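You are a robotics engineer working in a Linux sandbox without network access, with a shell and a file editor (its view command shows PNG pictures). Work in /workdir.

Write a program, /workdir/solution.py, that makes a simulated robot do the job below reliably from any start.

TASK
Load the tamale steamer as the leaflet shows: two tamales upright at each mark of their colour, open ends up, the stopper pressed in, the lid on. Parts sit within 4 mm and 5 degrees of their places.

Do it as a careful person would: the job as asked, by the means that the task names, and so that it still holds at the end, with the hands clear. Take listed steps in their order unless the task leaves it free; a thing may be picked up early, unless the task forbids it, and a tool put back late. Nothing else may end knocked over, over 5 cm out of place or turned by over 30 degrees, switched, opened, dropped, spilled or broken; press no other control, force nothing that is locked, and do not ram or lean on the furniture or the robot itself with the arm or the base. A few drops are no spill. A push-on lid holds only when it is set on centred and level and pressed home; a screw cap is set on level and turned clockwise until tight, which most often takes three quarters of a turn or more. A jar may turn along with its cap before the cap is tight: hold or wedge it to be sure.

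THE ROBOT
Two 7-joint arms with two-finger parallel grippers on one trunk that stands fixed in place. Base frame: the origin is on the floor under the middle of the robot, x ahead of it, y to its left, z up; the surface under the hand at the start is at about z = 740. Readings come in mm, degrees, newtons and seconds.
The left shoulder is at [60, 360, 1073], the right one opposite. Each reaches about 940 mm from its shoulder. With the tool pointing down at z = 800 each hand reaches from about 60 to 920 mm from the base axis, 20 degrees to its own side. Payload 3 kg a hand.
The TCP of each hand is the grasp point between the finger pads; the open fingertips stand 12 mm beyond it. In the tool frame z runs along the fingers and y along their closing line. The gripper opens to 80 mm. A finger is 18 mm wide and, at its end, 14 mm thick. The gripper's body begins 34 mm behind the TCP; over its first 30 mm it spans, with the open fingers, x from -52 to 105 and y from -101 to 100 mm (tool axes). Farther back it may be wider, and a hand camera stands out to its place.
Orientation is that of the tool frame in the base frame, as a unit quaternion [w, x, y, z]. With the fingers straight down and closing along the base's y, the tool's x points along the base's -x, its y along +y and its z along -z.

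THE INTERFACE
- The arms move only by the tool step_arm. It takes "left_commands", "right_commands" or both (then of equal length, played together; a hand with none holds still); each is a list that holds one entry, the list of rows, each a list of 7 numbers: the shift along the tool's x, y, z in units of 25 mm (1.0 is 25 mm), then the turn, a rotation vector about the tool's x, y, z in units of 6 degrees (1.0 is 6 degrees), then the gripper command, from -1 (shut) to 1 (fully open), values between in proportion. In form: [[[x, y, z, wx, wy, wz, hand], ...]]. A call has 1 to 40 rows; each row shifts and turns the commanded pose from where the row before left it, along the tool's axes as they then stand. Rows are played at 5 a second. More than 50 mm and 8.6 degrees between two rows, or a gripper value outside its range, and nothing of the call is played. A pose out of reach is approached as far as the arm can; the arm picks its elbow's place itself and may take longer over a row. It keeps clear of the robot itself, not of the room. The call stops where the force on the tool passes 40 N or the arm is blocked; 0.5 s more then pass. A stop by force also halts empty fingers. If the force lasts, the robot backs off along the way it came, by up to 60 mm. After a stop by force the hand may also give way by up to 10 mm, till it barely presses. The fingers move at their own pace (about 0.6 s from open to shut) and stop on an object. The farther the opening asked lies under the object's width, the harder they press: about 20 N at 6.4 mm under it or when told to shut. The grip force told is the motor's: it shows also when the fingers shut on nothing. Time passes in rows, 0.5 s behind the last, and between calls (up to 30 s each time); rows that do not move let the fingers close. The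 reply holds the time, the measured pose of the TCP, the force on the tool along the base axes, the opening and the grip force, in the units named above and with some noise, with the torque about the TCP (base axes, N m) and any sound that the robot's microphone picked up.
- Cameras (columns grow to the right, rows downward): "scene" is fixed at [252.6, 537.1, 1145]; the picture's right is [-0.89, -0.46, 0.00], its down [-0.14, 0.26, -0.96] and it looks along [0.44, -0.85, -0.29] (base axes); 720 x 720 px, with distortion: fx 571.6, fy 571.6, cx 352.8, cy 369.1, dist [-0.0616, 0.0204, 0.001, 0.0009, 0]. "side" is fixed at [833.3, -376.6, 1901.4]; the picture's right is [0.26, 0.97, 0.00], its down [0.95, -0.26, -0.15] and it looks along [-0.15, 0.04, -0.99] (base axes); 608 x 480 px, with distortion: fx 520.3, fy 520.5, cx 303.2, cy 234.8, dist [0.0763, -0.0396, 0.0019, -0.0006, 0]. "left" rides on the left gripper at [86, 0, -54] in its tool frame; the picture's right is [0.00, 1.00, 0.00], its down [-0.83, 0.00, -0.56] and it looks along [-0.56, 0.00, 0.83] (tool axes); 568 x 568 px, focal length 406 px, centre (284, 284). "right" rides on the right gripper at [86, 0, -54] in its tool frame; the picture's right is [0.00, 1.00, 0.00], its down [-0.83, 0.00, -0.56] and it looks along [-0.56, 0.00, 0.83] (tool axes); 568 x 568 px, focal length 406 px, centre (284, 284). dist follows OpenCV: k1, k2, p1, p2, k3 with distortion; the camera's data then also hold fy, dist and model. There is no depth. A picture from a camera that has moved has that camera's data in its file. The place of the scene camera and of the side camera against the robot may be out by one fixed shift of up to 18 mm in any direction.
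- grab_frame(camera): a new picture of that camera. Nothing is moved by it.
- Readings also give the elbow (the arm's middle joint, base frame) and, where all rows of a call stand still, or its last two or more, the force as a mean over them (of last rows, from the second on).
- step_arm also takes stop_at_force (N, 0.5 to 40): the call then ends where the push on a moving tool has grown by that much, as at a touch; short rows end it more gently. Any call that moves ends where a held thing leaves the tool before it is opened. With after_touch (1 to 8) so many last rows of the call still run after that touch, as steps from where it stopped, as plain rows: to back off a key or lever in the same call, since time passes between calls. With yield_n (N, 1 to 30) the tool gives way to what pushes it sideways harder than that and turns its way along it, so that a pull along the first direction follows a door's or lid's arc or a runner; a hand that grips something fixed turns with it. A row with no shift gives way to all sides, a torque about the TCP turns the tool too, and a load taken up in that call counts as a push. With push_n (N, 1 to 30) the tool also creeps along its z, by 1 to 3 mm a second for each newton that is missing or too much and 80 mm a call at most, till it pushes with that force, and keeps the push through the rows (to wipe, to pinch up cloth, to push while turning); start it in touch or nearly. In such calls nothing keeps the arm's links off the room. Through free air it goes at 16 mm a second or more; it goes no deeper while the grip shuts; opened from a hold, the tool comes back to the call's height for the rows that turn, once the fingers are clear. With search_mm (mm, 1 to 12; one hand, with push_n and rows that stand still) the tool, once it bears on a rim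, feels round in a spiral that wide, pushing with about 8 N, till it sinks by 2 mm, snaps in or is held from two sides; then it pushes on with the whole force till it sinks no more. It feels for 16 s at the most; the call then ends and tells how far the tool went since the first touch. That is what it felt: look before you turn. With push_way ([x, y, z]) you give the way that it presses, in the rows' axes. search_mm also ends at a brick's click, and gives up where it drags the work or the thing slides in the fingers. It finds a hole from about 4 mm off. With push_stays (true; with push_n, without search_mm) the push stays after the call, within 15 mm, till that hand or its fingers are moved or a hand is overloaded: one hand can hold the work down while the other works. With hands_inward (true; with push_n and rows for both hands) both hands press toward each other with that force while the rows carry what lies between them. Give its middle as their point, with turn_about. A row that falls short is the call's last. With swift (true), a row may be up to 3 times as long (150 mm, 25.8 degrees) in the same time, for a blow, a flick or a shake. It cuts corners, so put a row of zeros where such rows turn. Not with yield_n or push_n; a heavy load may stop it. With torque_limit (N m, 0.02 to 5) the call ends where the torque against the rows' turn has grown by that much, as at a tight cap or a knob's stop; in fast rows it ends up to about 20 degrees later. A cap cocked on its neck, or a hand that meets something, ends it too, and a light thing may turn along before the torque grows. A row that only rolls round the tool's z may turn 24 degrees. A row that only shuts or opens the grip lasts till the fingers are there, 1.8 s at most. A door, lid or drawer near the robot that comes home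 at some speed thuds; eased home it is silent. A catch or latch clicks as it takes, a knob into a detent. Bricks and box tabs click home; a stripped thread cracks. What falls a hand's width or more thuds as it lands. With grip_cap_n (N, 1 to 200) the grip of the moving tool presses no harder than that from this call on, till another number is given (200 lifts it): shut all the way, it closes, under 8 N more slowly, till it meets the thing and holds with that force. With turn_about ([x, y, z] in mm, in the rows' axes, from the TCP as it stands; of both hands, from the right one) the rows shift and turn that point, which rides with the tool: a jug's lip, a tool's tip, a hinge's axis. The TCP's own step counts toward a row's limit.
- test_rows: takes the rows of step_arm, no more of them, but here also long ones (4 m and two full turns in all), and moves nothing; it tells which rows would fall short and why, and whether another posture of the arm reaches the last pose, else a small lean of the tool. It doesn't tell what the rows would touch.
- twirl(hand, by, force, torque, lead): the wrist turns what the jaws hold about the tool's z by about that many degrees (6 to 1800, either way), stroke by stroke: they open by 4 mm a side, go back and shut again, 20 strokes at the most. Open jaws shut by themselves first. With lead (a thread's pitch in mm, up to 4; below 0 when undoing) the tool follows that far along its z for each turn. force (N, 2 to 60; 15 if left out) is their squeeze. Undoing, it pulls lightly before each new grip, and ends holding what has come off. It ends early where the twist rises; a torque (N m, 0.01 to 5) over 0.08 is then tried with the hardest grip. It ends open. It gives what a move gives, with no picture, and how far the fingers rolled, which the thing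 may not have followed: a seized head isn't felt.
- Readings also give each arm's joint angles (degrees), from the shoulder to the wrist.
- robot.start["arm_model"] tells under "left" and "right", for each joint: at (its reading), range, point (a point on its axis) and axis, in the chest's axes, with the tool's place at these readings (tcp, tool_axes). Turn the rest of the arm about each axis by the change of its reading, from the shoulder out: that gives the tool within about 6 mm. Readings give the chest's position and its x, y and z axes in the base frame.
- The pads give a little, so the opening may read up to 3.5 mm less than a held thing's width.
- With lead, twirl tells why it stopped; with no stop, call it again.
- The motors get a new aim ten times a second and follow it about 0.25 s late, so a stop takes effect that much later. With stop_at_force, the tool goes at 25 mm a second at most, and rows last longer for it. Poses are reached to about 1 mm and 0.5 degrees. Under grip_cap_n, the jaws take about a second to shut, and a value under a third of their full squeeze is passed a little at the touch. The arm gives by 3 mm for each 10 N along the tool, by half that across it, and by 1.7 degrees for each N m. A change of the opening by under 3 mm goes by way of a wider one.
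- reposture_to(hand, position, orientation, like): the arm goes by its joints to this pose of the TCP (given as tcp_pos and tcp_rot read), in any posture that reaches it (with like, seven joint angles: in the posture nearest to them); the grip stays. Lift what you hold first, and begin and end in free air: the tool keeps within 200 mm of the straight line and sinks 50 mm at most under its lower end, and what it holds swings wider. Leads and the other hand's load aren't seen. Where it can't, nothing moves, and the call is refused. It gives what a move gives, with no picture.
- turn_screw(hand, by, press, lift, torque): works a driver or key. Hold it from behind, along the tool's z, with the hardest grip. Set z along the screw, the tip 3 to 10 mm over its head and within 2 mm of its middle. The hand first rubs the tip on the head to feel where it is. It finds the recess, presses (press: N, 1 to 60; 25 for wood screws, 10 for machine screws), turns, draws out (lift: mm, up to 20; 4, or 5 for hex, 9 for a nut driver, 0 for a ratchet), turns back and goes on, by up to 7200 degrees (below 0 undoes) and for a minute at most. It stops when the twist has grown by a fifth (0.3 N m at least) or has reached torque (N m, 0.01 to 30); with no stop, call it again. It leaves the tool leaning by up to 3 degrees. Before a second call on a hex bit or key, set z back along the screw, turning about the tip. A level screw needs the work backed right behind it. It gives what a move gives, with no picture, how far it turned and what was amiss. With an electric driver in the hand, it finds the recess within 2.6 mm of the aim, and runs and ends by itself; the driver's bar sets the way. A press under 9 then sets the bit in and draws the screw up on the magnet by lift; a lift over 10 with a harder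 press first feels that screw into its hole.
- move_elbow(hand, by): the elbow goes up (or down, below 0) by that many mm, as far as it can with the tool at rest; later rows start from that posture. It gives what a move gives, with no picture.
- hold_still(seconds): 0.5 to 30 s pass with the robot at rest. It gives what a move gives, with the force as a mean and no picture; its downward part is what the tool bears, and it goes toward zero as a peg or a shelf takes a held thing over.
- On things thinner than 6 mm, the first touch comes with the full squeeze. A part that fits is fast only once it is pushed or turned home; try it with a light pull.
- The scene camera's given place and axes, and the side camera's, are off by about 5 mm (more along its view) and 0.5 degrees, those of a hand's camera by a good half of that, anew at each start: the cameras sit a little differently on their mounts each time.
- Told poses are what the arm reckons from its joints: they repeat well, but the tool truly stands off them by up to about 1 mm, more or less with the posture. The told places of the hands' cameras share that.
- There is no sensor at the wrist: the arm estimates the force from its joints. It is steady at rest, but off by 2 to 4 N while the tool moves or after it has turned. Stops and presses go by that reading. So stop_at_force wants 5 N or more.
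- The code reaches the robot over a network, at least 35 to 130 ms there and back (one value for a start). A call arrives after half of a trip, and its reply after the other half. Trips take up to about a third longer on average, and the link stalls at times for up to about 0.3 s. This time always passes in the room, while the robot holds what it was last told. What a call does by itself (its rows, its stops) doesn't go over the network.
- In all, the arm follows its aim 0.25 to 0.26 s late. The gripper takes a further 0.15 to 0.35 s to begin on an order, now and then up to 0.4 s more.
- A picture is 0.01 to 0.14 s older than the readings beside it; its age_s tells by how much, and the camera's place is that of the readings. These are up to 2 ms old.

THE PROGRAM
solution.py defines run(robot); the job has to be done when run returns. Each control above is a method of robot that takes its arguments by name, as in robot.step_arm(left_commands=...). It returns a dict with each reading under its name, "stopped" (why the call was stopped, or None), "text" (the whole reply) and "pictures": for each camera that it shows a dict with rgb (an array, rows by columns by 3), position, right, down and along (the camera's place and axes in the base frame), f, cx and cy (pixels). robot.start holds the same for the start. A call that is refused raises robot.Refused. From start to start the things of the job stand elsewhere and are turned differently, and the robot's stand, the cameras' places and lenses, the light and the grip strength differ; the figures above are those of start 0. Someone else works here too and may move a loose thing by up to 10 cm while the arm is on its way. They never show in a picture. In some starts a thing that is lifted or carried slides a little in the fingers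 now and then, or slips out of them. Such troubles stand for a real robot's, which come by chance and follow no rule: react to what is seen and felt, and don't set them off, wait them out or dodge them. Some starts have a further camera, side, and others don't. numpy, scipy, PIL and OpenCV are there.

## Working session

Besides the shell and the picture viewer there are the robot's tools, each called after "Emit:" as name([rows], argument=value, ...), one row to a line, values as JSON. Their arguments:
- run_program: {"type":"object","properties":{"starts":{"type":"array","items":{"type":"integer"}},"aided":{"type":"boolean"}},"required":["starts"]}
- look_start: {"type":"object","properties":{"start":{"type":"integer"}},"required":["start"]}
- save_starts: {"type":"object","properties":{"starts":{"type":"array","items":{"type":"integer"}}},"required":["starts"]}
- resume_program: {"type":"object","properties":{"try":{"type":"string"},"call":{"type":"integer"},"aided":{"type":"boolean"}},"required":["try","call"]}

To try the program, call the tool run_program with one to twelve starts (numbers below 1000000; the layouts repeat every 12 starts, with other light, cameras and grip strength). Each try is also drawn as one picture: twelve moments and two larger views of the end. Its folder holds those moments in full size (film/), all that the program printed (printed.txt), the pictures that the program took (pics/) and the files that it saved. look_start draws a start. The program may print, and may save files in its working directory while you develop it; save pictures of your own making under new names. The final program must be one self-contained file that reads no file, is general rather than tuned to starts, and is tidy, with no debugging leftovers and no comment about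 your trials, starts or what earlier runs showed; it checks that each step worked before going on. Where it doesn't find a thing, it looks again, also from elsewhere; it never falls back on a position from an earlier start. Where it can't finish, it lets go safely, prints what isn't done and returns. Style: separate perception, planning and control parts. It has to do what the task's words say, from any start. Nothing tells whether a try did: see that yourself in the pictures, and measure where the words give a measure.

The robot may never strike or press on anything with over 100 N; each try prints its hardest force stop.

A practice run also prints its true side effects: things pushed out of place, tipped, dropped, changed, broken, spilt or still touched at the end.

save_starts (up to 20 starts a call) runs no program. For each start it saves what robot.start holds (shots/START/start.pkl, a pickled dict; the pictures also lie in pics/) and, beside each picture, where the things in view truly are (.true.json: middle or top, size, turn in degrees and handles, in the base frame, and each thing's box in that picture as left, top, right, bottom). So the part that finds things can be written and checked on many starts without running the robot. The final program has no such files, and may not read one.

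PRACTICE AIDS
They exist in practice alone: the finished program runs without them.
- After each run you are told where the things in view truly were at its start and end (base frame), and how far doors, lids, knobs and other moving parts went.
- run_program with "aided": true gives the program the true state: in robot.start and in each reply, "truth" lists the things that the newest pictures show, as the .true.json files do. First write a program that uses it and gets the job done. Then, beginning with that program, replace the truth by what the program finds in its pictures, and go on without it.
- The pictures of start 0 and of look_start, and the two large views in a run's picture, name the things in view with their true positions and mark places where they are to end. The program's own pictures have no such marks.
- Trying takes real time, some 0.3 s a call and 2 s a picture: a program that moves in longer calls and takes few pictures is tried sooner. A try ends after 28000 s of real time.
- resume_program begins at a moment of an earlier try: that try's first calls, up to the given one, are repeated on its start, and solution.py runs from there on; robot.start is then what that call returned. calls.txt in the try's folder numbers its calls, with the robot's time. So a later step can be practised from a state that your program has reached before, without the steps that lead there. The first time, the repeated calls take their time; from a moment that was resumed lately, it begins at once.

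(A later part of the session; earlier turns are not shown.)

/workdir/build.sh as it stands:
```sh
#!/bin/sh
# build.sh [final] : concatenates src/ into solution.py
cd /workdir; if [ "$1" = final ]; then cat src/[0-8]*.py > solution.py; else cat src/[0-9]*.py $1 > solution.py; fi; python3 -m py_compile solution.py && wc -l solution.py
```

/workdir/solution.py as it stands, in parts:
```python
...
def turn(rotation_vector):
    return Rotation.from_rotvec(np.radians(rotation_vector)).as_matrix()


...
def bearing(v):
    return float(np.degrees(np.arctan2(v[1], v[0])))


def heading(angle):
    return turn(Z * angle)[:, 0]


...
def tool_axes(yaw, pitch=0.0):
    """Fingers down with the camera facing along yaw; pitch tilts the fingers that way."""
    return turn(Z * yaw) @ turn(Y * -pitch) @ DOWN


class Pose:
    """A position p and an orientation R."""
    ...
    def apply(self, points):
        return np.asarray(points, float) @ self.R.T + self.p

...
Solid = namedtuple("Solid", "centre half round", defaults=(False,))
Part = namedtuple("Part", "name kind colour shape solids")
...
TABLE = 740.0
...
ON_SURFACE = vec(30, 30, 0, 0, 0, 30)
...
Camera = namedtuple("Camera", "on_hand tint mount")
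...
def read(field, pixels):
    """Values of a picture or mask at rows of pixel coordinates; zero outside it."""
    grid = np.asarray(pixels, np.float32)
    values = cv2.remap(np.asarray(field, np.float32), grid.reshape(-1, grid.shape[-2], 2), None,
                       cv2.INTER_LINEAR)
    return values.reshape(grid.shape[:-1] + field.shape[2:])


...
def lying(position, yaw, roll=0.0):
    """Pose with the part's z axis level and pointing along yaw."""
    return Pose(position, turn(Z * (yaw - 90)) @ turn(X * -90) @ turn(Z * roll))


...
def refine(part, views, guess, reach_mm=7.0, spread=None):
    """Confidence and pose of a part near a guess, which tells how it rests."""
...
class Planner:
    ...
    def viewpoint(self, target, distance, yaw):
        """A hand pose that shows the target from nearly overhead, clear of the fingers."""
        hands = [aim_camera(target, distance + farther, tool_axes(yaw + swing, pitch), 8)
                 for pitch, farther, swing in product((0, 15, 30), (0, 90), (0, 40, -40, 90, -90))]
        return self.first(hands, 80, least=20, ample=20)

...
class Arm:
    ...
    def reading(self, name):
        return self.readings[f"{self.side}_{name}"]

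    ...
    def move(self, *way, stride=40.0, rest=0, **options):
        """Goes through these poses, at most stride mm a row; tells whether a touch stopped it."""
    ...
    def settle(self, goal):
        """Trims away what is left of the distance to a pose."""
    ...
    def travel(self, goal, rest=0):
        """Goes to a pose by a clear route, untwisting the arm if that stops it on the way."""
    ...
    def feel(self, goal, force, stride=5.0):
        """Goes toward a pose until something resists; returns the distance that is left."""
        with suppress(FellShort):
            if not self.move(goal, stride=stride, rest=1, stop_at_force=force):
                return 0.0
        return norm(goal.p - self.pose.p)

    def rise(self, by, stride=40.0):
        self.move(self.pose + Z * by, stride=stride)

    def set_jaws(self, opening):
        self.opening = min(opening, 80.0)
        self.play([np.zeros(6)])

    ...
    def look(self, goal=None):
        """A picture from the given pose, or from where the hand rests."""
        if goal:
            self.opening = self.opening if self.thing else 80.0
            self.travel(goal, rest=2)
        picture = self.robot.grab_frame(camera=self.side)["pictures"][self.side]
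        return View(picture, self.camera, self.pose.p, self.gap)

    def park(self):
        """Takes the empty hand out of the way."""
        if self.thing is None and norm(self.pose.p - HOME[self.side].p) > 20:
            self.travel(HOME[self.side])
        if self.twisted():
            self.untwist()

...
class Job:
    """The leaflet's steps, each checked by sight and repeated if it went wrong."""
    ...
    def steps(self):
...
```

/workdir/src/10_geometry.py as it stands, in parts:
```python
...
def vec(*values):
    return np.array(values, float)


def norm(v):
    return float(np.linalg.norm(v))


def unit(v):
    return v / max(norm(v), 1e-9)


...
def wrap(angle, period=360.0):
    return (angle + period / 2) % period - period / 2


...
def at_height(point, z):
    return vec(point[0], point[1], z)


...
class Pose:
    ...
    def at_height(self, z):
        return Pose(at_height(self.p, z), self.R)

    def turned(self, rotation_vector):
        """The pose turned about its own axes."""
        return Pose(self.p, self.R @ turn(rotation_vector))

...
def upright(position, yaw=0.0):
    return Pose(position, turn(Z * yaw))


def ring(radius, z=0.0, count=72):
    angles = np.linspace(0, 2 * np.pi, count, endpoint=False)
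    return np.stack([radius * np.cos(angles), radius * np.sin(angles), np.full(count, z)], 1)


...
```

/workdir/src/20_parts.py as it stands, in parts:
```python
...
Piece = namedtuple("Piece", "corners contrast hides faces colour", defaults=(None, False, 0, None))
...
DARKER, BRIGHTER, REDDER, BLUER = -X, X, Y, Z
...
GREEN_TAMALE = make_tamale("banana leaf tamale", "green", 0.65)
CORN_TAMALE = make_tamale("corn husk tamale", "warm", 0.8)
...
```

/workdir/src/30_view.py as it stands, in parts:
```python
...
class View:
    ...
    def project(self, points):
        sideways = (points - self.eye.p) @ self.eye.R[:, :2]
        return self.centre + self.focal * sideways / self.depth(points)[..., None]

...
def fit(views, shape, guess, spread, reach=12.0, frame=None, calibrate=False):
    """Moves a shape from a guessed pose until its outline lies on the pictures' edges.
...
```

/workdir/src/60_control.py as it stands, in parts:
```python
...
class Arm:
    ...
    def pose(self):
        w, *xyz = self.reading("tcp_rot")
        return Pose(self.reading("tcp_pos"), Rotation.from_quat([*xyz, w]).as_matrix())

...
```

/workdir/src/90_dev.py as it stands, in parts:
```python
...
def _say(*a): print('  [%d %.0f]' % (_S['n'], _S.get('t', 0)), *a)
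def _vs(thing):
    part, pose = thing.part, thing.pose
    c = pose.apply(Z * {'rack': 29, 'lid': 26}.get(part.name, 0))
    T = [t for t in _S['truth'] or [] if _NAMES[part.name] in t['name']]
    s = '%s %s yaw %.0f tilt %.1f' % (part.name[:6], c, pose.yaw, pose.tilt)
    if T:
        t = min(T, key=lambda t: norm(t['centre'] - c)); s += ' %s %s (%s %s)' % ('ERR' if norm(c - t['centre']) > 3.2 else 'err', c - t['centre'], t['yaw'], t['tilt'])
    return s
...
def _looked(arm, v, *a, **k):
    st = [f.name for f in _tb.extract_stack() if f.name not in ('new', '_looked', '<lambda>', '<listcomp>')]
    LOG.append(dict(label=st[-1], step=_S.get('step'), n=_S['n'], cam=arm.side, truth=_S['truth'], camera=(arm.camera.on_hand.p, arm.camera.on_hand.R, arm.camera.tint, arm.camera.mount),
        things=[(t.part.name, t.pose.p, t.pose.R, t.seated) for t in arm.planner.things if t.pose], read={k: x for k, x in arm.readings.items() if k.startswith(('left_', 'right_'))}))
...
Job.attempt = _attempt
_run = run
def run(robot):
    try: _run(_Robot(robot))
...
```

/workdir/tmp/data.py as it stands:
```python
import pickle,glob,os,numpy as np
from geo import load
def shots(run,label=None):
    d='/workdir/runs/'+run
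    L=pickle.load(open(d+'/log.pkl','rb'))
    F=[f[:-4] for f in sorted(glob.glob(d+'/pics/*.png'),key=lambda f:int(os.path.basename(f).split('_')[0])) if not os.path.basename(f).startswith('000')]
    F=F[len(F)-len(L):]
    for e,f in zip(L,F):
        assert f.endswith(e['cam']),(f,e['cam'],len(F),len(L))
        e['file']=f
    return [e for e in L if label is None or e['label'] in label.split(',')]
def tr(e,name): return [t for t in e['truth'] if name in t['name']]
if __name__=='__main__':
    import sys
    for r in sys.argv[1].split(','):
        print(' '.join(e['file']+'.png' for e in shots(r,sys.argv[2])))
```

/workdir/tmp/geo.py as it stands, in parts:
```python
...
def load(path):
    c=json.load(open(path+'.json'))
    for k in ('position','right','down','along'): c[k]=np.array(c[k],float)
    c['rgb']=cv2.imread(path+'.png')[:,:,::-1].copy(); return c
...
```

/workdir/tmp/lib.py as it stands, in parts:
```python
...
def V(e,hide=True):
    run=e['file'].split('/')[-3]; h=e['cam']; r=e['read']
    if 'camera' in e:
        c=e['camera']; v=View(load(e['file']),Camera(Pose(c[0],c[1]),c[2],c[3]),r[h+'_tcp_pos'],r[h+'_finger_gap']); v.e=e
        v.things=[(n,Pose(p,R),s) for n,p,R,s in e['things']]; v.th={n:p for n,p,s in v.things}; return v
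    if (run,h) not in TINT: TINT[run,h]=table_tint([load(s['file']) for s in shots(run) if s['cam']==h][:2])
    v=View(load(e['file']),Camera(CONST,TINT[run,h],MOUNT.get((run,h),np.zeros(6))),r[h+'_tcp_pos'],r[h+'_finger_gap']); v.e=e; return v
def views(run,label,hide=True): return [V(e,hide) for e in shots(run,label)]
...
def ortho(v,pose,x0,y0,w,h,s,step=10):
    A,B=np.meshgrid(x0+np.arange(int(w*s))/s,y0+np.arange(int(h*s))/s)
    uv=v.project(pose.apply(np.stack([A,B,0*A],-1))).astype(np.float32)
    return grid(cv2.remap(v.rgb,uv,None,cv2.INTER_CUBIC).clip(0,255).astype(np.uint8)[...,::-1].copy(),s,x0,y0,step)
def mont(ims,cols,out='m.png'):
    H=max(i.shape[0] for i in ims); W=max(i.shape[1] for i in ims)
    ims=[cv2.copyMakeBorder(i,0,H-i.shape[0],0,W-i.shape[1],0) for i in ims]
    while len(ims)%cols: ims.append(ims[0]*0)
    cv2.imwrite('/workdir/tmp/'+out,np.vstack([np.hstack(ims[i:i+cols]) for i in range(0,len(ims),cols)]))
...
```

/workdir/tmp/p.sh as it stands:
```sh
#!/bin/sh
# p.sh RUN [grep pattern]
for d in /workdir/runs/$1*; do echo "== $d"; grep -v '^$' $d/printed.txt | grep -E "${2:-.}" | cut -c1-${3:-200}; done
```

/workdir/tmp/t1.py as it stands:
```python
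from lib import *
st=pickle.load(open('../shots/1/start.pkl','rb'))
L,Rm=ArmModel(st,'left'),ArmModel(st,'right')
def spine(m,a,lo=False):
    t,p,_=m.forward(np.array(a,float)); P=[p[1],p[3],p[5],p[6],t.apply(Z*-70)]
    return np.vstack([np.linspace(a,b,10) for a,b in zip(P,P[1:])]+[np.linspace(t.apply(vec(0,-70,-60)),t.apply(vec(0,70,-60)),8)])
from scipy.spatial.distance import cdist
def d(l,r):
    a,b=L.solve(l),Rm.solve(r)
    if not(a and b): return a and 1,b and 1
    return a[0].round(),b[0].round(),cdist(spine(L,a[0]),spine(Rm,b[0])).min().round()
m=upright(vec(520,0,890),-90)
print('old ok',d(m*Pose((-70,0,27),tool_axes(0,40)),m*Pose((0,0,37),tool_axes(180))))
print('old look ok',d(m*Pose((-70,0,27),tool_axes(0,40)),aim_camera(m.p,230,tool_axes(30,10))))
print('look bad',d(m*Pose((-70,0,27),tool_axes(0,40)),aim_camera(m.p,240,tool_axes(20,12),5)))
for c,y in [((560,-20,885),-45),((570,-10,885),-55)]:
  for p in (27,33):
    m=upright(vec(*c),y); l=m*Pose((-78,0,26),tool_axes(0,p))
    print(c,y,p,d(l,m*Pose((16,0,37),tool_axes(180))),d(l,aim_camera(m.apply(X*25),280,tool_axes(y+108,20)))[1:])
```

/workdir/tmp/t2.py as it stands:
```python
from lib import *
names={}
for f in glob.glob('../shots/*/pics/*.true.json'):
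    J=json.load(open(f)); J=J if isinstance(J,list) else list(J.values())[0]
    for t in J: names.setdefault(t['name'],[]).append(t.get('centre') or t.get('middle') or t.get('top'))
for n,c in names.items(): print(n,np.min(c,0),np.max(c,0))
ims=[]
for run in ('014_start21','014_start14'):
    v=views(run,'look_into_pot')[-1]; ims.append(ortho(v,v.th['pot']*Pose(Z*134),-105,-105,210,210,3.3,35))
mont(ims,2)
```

View /workdir/tmp/m.png

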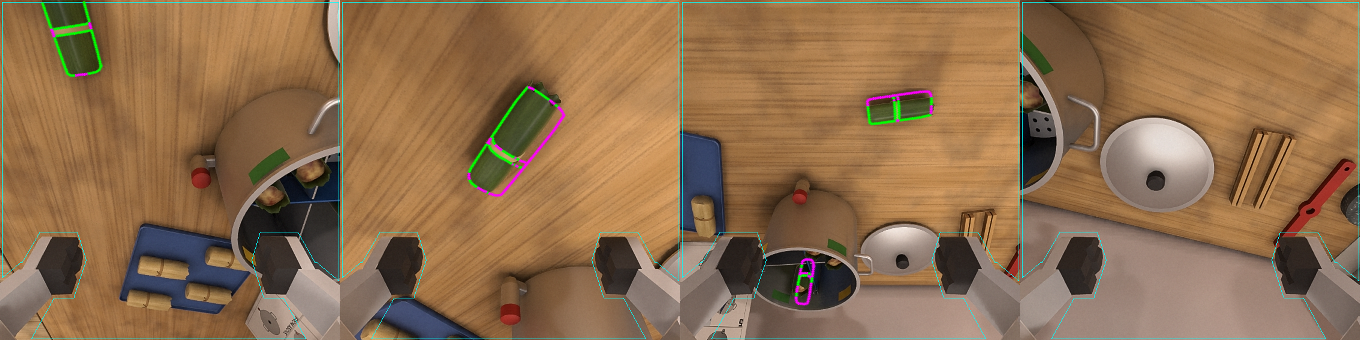

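```bash
cd /workdir/tmp; sed -i 's/else list(J.values())\[0\]/else [x for x in J.values() if isinstance(x,list) and (not x or isinstance(x[0],dict))][0]/' t2.py; python3 t2.py
```

```text
steaming rack [ 396. -214.  769.] [656.  71. 769.]
wide divider [617.  98. 788.] [818. 161. 788.]
narrow divider [645. 146. 788.] [811. 205. 788.]
banana leaf tamale [ 529. -743.  760.] [ 751. -431.  760.]
corn husk tamale [ 524. -700.  760.] [ 752. -430.  760.]
steamer lid [833. -59. 766.] [897.   7. 766.]
filler stopper [ 457. -360.  754.] [589. -51. 754.]
cone strainer [ 160. -695.  765.] [ 160. -645.  765.]
steamer pot [ 747. -290.  820.] [ 747. -240.  820.]
divider holder [631. 122. 751.] [786. 183. 751.]
tamale tray [ 595. -622.  746.] [ 680. -546.  746.]
mill crank [547. 493. 777.] [547. 493. 777.]
crank nut [545. 380. 748.] [545. 380. 748.]
bearing bush [610. 495. 751.] [610. 495. 751.]
```

View /workdir/tmp/m.png

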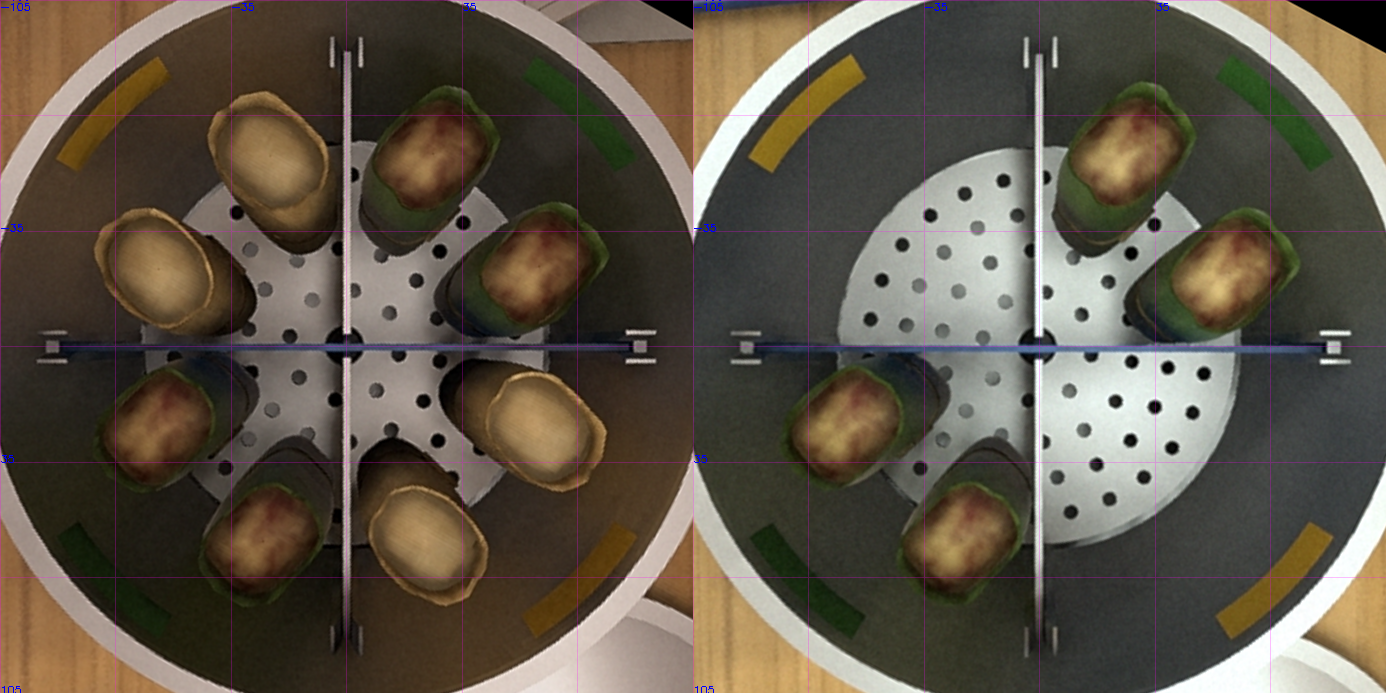

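```bash
cd /workdir/tmp; cat > t2.py <<'E'
from lib import *
def oval(w,d,z,r):
    c=ring(1.,count=36); return np.sign(c)*abs(c)**r*vec(w,d,0)+Z*z
VS=[v for run in ('014_start21','014_start14','013_start21') for v in views(run,'look_into_pot')[3:]]
for name,part,con,r,opts in (('banana',GREEN_TAMALE,REDDER,.65,[(16.5,13,47),(16,12.6,47),(17,13.3,49)]),('corn husk',CORN_TAMALE,BRIGHTER,.8,[(19.3,15,51),(18.8,14.6,51),(19.8,15.3,51)])):
  for o in opts:
   for extra in ([],[part.shape[-1]._replace(colour=None)]):
    E=[]
    for v in VS:
        for t in tr(v.e,name):
            if t['centre'][2]<800: continue
            g=upright(vec(*t['centre'])+vec(2,-2,0),t['yaw']+3).at_height(v.th['pot'].p[2]+88)
            f=fit([v],[Piece(oval(*o,r),con)]+extra,g,vec(5,5,0,0,0,6),9)
            d=f.pose.p-t['centre']; u=unit(at_height(g.p-v.th['pot'].p,0)); E.append([*d[:2],d@u,wrap(f.pose.yaw-t['yaw']),f.support])
    print(name,o,len(extra),len(E),np.mean(E,0),np.std(E,0),np.min(E,0)[4].round(2))
E
python3 t2.py
```

```text
banana (16.5, 13, 47) 0 42 [-0.57  0.27  0.01  0.54  0.97] [0.47 0.54 0.84 1.44 0.04] 0.81
banana (16.5, 13, 47) 1 42 [-0.49  0.16  0.13  0.39  0.92] [0.42 0.48 0.7  1.62 0.04] 0.76
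banana (16, 12.6, 47) 0 42 [-0.26 -0.09 -0.32  1.9   0.76] [0.62 0.62 0.65 1.28 0.06] 0.62
banana (16, 12.6, 47) 1 42 [-0.43 -0.04  0.06  1.07  0.83] [0.43 0.51 0.65 1.53 0.05] 0.72
banana (17, 13.3, 49) 0 42 [-0.31  0.21 -0.09  1.05  0.79] [0.43 0.5  0.63 1.35 0.08] 0.56
banana (17, 13.3, 49) 1 42 [-0.45  0.13  0.18  0.47  0.84] [0.39 0.49 0.64 1.01 0.04] 0.76
corn husk (19.3, 15, 51) 0 10 [-0.52  0.13 -0.55  4.06  0.69] [0.36 0.61 0.4  3.23 0.09] 0.61
corn husk (19.3, 15, 51) 1 10 [-0.56 -0.23 -0.28  0.69  0.8 ] [0.16 0.13 0.47 0.53 0.03] 0.76
corn husk (18.8, 14.6, 51) 0 10 [-0.48 -0.01 -0.26  0.42  0.93] [0.09 0.19 0.3  1.52 0.08] 0.75
corn husk (18.8, 14.6, 51) 1 10 [-0.54 -0.21 -0.23  0.01  0.93] [0.11 0.15 0.48 0.43 0.04] 0.83
corn husk (19.8, 15.3, 51) 0 10 [-0.46  1.06 -0.13  3.39  0.61] [0.86 0.73 1.37 3.57 0.14] 0.45
corn husk (19.8, 15.3, 51) 1 10 [-0.6  -0.25 -0.23  0.76  0.65] [0.18 0.16 0.56 0.66 0.02] 0.61
```

```bash
cd /workdir/tmp; cat > t2.py <<'E'
from lib import *
ims=[]
for run in ('012_start14','012_start21','012_start0'):
    C=[(e,t) for e in shots(run) for t in tr(e,'wide') if t['centre'][2]<745]
    def q(c):
        v=V(c[0]); p=vec(*c[1]['centre']); return norm(v.eye.p-p)+norm(v.project(p)-(284,230))
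    e,t=min(C[:14],key=q); v=V(e); print(run,e['n'],t['centre'],t['yaw'],t['size'] if 'size' in t else t.keys())
    ims.append(ortho(v,upright(t['centre'],t['yaw']),-110,-55,220,110,3,20))
v=views('014_start21','hand_over')[1]; ims.append(ortho(v,v.th['narrow divider'].turned(X*90),-110,-55,220,110,3,20))
mont(ims,2)
E
python3 t2.py; sed -n 68,80p ../runs/012_start14/calls.txt
```

```text
012_start14 76 [462.0, -79.0, 741.0] -62.0 [192.0, 2.0, 80.0]
012_start21 105 [537.0, -36.0, 741.0] -58.0 [192.0, 2.0, 80.0]
012_start0 82 [539.0, -35.0, 741.0] -59.0 [192.0, 2.0, 80.0]
68 124.1 s step_arm
69 126.1 s step_arm
70 128.2 s step_arm
71 129.4 s step_arm
72 130.8 s step_arm
73 134.2 s step_arm
74 136.8 s step_arm
75 140.3 s step_arm
76 140.4 s grab_frame
77 142.7 s step_arm
78 142.8 s grab_frame
79 145.1 s step_arm
80 145.2 s grab_frame
```

View /workdir/tmp/m.png

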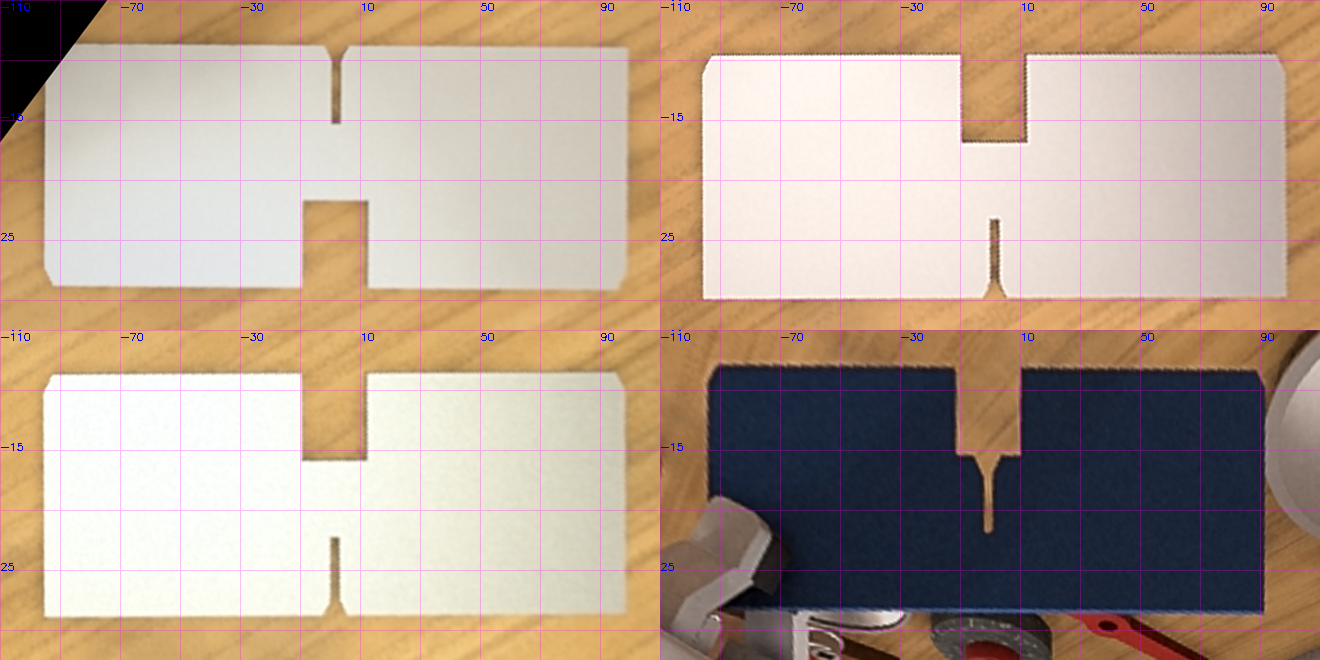

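```bash
cd /workdir/tmp; cat > mkresume.py <<'E'
# mkresume.py RUN CALL [extra.py] : builds solution.py with the job state of that moment
import sys,pickle,os
run,call=sys.argv[1],int(sys.argv[2])
L=pickle.load(open(f'/workdir/runs/{run}/log.pkl','rb')); st=pickle.load(open('/workdir/shots/1/start.pkl','rb'))
e=([e for e in L if e['n']>=call] or L[-1:])[0]
S=dict(arm_model=st['arm_model'],cams={x['cam']:x['camera'] for x in L},things=e['things'],step=e['step'],n=call)
S['cams'].update(e.get('cams',{}))
open('/workdir/tmp/state.py','w').write('\nSTATE = _pk.loads(%r)\n'%pickle.dumps(S)+(open(sys.argv[3]).read() if len(sys.argv)>3 else ''))
os.system('/workdir/build.sh tmp/state.py'); print(e['n'],e['step'])
E
python3 - <<'E'
s=open('/workdir/src/90_dev.py').read()
s=s.replace("_run = run\n",'''STATE = None
_init = Job.__init__
def _init2(j, robot):
    if STATE:
        _S['n'] = STATE['n']; robot.start = dict(robot.start); robot.start.setdefault('arm_model', STATE['arm_model'])
        if 'left_tcp_pos' not in robot.start: robot.start.update(robot.hold_still(seconds=.5))
        robot.start['pictures'] = {c: robot.grab_frame(camera=c)['pictures'][c] for c in ('left', 'right')}
    _init(j, robot)
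    if STATE:
        for a in (j.left, j.right):
            c = STATE['cams'][a.side]; a.camera = Camera(Pose(c[0], c[1]), c[2], c[3])
        j.tray.part = Part('tray', 'fixture', 'blue', [], [Solid(Z * 6, vec(150, 150, 6))])
        free = list(j.things)
        for n, p, R, seated in STATE['things']:
            t = next(t for t in free if t.part.name == n); free.remove(t); t.pose, t.seated = Pose(p, R), seated
        j.marks = {GREEN_TAMALE.name: [135, 315], CORN_TAMALE.name: [45, 225]}
        st = list(j.steps()); j.steps = lambda: st[[n for n, _ in st].index(STATE['step']):]
Job.__init__ = _init2
_run = run
''').replace("n=_S['n'], cam","n=_S['n'], cams={a.side: (a.camera.on_hand.p, a.camera.on_hand.R, a.camera.tint, a.camera.mount) for a in (_S['job'].left, _S['job'].right)}, cam").replace("    _init(j, robot)\n","    _init(j, robot); _S['job'] = j\n")
open('/workdir/src/90_dev.py','w').write(s)
E
cat > x1.py <<'E'
def _run(robot):
    j=Job(robot); l,r=j.left,j.right; t=j.wide
    l.opening=80; l.move(l.pose+Z*120); l.park()
    t.pose=lying(vec(462,-79,741),-62-90)
    v=r.look(r.planner.viewpoint(t.pose.p,250,118)); sc,t.pose=refine(t.part,[v],t.pose,7,ON_SURFACE); _say(sc,_vs(t))
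    yaw=bearing(t.pose.R[:,2])-90
    hand=Pose(at_height(t.pose.apply(Z*14.5),TABLE+12),tool_axes(yaw))
    r.opening=62; r.travel(hand+Z*30); r.move(hand+Z*7,stride=6); r.settle(hand+Z*7)
    print(r.feel(hand-Z*8,6,stride=1),r.pose.p,r.reading('ft_force'))
    r.set_jaws(0); print(r.gap,r.reading('finger_force'),r.pose.p,r.reading('ft_force'))
    r.rise(50,stride=8); print(r.gap); r.look(); _say(_vs(t))
    r.travel(Pose((560,-60,930),tool_axes(-20)),rest=2); print(r.gap); r.look(); _say(_vs(t))
    r.move(Pose((560,-60,930),turn(heading(-20)*45)@tool_axes(-20)),rest=2); print(r.gap,r.reading('joint angles')); r.look(); _say(_vs(t))
E
python3 mkresume.py 012_start14 72 x1.py
```

```text
1588 solution.py
76 wide divider
```

Emit:
resume_program(try="012_start14", call=72, aided=true)

```text
start 14: the program ran to its end; ended at 133 s after 3 calls; force stops 0; side effects: none; picture: runs/015_start14/film.png
truly, at the start (base frame, mm): steaming rack middle [459.0, -214.0, 769.0], turned 179.0 degrees; wide divider middle [617.0, 116.0, 788.0], turned -36.0 degrees; narrow divider middle [645.0, 155.0, 788.0], turned -36.0 degrees; banana leaf tamale middle [539.0, -436.0, 760.0], turned -92.0 degrees; banana leaf tamale middle [663.0, -518.0, 760.0], turned -96.0 degrees; corn husk tamale middle [534.0, -506.0, 760.0], turned -93.0 degrees; corn husk tamale middle [524.0, -645.0, 760.0], turned -95.0 degrees; banana leaf tamale middle [529.0, -574.0, 760.0], turned -92.0 degrees; banana leaf tamale middle [653.0, -656.0, 760.0], turned -96.0 degrees; corn husk tamale middle [669.0, -446.0, 760.0], turned -93.0 degrees; corn husk tamale middle [659.0, -586.0, 760.0], turned -95.0 degrees; steamer lid middle [852.0, -1.0, 766.0], turned -89.0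 degrees; filler stopper middle [551.0, -51.0, 754.0], turned 46.0 degrees; divider holder middle [631.0, 136.0, 751.0], turned -36.0 degrees
truly, at the end (base frame, mm): steaming rack middle [766.0, -239.0, 773.0], turned -171.0 degrees; wide divider middle [462.0, -79.0, 741.0], turned -62.0 degrees; narrow divider middle [645.0, 155.0, 788.0], turned -35.0 degrees; banana leaf tamale middle [539.0, -436.0, 760.0], turned -92.0 degrees; banana leaf tamale middle [663.0, -518.0, 760.0], turned -96.0 degrees; corn husk tamale middle [534.0, -506.0, 760.0], turned -93.0 degrees; corn husk tamale middle [524.0, -645.0, 760.0], turned -95.0 degrees; banana leaf tamale middle [529.0, -574.0, 760.0], turned -92.0 degrees; banana leaf tamale middle [653.0, -656.0, 760.0], turned -96.0 degrees; corn husk tamale middle [669.0, -446.0, 760.0], turned -93.0 degrees; corn husk tamale middle [659.0, -586.0, 760.0], turned -95.0 degrees; steamer lid middle [852.0, -1.0, 766.0], turned -89.0 degrees; filler stopper middle [640.0, -239.0, 792.0], turned 26.0 degrees; divider holder middle [631.0, 135.0, 751.0], turned -35.0 degrees; crank nut middle [545.0, 380.0, 748.0], turned -90.0 degrees; steamer pot middle [748.0, -239.0, 820.0], turned -90.0 degrees
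```

```bash
cd /workdir && ls runs | tail -1; tmp/p.sh 015 . 200
```

```text
015_start14
== /workdir/runs/015_start14
  [75 133] !! step_arm left [454.0, 20.8, 904.6] [-16.  15.  58. 149.  19.  -6. -42.] ['left hand out of reach, approached as far as the arm can: row 1 (row 1: the arm would meet the other arm; shor']
Traceback (most recent call last):
  File "solution.py", line 1571, in run
    try: _run(_Robot(robot))
         ~~~~^^^^^^^^^^^^^^^
  File "solution.py", line 1578, in _run
    l.opening=80; l.move(l.pose+Z*120); l.park()
                  ~~~~~~^^^^^^^^^^^^^^
  File "solution.py", line 1011, in move
    raise FellShort(f"the {self.side} hand fell {norm(miss.p):.0f} mm short of its aim")
<run_path>.FellShort: the left hand fell 103 mm short of its aim
```

```bash
cd /workdir/tmp; sed -i 's/l.opening=80; l.move/r.park(); l.opening=80; l.move/' x1.py; python3 mkresume.py 012_start14 72 x1.py
```

```text
1588 solution.py
76 wide divider
```

Emit:
resume_program(try="012_start14", call=72, aided=true)

```text
start 14: the program ran to its end; ended at 171 s after 22 calls; force stops 0; side effects: ts wide is still touched; picture: runs/016_start14/film.png
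truly, at the start (base frame, mm): steaming rack middle [459.0, -214.0, 769.0], turned 179.0 degrees; wide divider middle [617.0, 116.0, 788.0], turned -36.0 degrees; narrow divider middle [645.0, 155.0, 788.0], turned -36.0 degrees; banana leaf tamale middle [539.0, -436.0, 760.0], turned -92.0 degrees; banana leaf tamale middle [663.0, -518.0, 760.0], turned -96.0 degrees; corn husk tamale middle [534.0, -506.0, 760.0], turned -93.0 degrees; corn husk tamale middle [524.0, -645.0, 760.0], turned -95.0 degrees; banana leaf tamale middle [529.0, -574.0, 760.0], turned -92.0 degrees; banana leaf tamale middle [653.0, -656.0, 760.0], turned -96.0 degrees; corn husk tamale middle [669.0, -446.0, 760.0], turned -93.0 degrees; corn husk tamale middle [659.0, -586.0, 760.0], turned -95.0 degrees; steamer lid middle [852.0, -1.0, 766.0], turned -89.0 degrees; filler stopper middle [551.0, -51.0, 754.0], turned 46.0 degrees; divider holder middle [631.0, 136.0, 751.0], turned -36.0 degrees
truly, at the end (base frame, mm): steaming rack middle [766.0, -239.0, 773.0], turned -171.0 degrees; wide divider middle [559.0, -62.0, 913.0], turned 160.0 degrees; narrow divider middle [645.0, 155.0, 788.0], turned -35.0 degrees; banana leaf tamale middle [539.0, -436.0, 760.0], turned -92.0 degrees; banana leaf tamale middle [663.0, -518.0, 760.0], turned -96.0 degrees; corn husk tamale middle [534.0, -506.0, 760.0], turned -93.0 degrees; corn husk tamale middle [524.0, -645.0, 760.0], turned -95.0 degrees; banana leaf tamale middle [529.0, -574.0, 760.0], turned -92.0 degrees; banana leaf tamale middle [653.0, -656.0, 760.0], turned -96.0 degrees; corn husk tamale middle [669.0, -446.0, 760.0], turned -93.0 degrees; corn husk tamale middle [659.0, -586.0, 760.0], turned -95.0 degrees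; steamer lid middle [852.0, -1.0, 766.0], turned -89.0 degrees; filler stopper middle [640.0, -239.0, 792.0], turned 26.0 degrees; divider holder middle [631.0, 135.0, 751.0], turned -35.0 degrees; steamer pot middle [748.0, -239.0, 820.0], turned -90.0 degrees; corn hopper middle [650.0, 370.0, 767.0], turned -90.0 degrees
```

```bash
cd /workdir && tmp/p.sh 016 . 200
```

```text
== /workdir/runs/016_start14
  [78 144] !! reposture_to left [419.5, 380.2, 1099.3] [ -3. -35.  -0. 148.   0.  67.  -3.] []
  [80 150] 0.9708962757091674 wide d [461.3 -78.9 741. ] yaw 118 tilt 90.0 err [-0.7  0.1  0. ] (-62.0 90)
7.424124115072023 [448.3 -86.3 751.4] [0.5, -2.0, 2.3]
50.3 28.6 [448.5 -86.3 751.3] [1.7, -2.6, 1.3]
50.3
  [90 163] wide d [461.3 -78.9 741. ] yaw 118 tilt 90.0 ERR [ -0.7   0.1 -49. ] (-62.0 90)
50.3
  [92 168] wide d [461.3 -78.9 741. ] yaw 118 tilt 90.0 ERR [ -93.7   -4.9 -179. ] (160.0 90)
50.3 [3.4, 13.8, 26.9, 130.4, 85.9, 22.6, -30.5]
  [94 171] wide d [461.3 -78.9 741. ] yaw 118 tilt 90.0 ERR [ -97.7  -16.9 -172. ] (160.0 45)
```

```bash
cd /workdir/tmp; cat > t2.py <<'E'
from lib import *
ims=[]
for run in ('014_start14','014_start21','012_start0'):
    v=views(run,'survey')[0]; ims.append(ortho(v,Pose(Z*740),650,-900,440,600,1,50))
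mont(ims,3)
exec(open('t1.py').read().split("m=upright")[0])
for phi in (-10,-25):
 for rho in (40,50):
  m=Pose((580,-20,930),turn(Z*phi)@turn(X*rho))
  for ch in (0,180):
    l=Pose(m.apply(vec(0,11,14.5)),m.R@turn(X*-90)@tool_axes(ch))
    print(phi,rho,ch,l.R[:,2],d(l,m*Pose((68,0,37),tool_axes(180))),d(l,m*Pose((-68,0,37),tool_axes(0)))[1:])
E
python3 t2.py | sed 's/array//g;s/np.float64//g'
```

```text
-10 40 0 [-0.13 -0.75 -0.64] (([ 12.,  24.,  17., 113.,  62.,  47., -29.]), ([   7.,   21.,   17.,  115.,   54.,   34., -191.]), (69.0)) (([ 21.,   5.,  13., 135.,  72.,  28., -19.]), (69.0))
-10 40 180 [-0.13 -0.75 -0.64] (None, 1) (1,)
-10 50 0 [-0.11 -0.63 -0.77] (1, None) (([ 16.,   6.,  15., 136.,  89.,  34., -37.]), (69.0))
-10 50 180 [-0.11 -0.63 -0.77] (1, None) (([ 16.,   6.,  15., 136.,  89.,  34., -37.]), (69.0))
-25 40 0 [-0.32 -0.69 -0.64] (([ 14.,  28.,  13., 105.,  53.,  61., -32.]), ([   4.,   18.,   23.,  122.,   61.,   20., -185.]), (69.0)) (([ 20.,   7.,  21., 135.,  83.,  13., -13.]), (69.0))
-25 40 180 [-0.32 -0.69 -0.64] (None, 1) (1,)
-25 50 0 [-0.27 -0.58 -0.77] (1, None) (([ 14.,   7.,  24., 134., 110.,  19., -41.]), (69.0))
-25 50 180 [-0.27 -0.58 -0.77] (None, None) (1,)
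```

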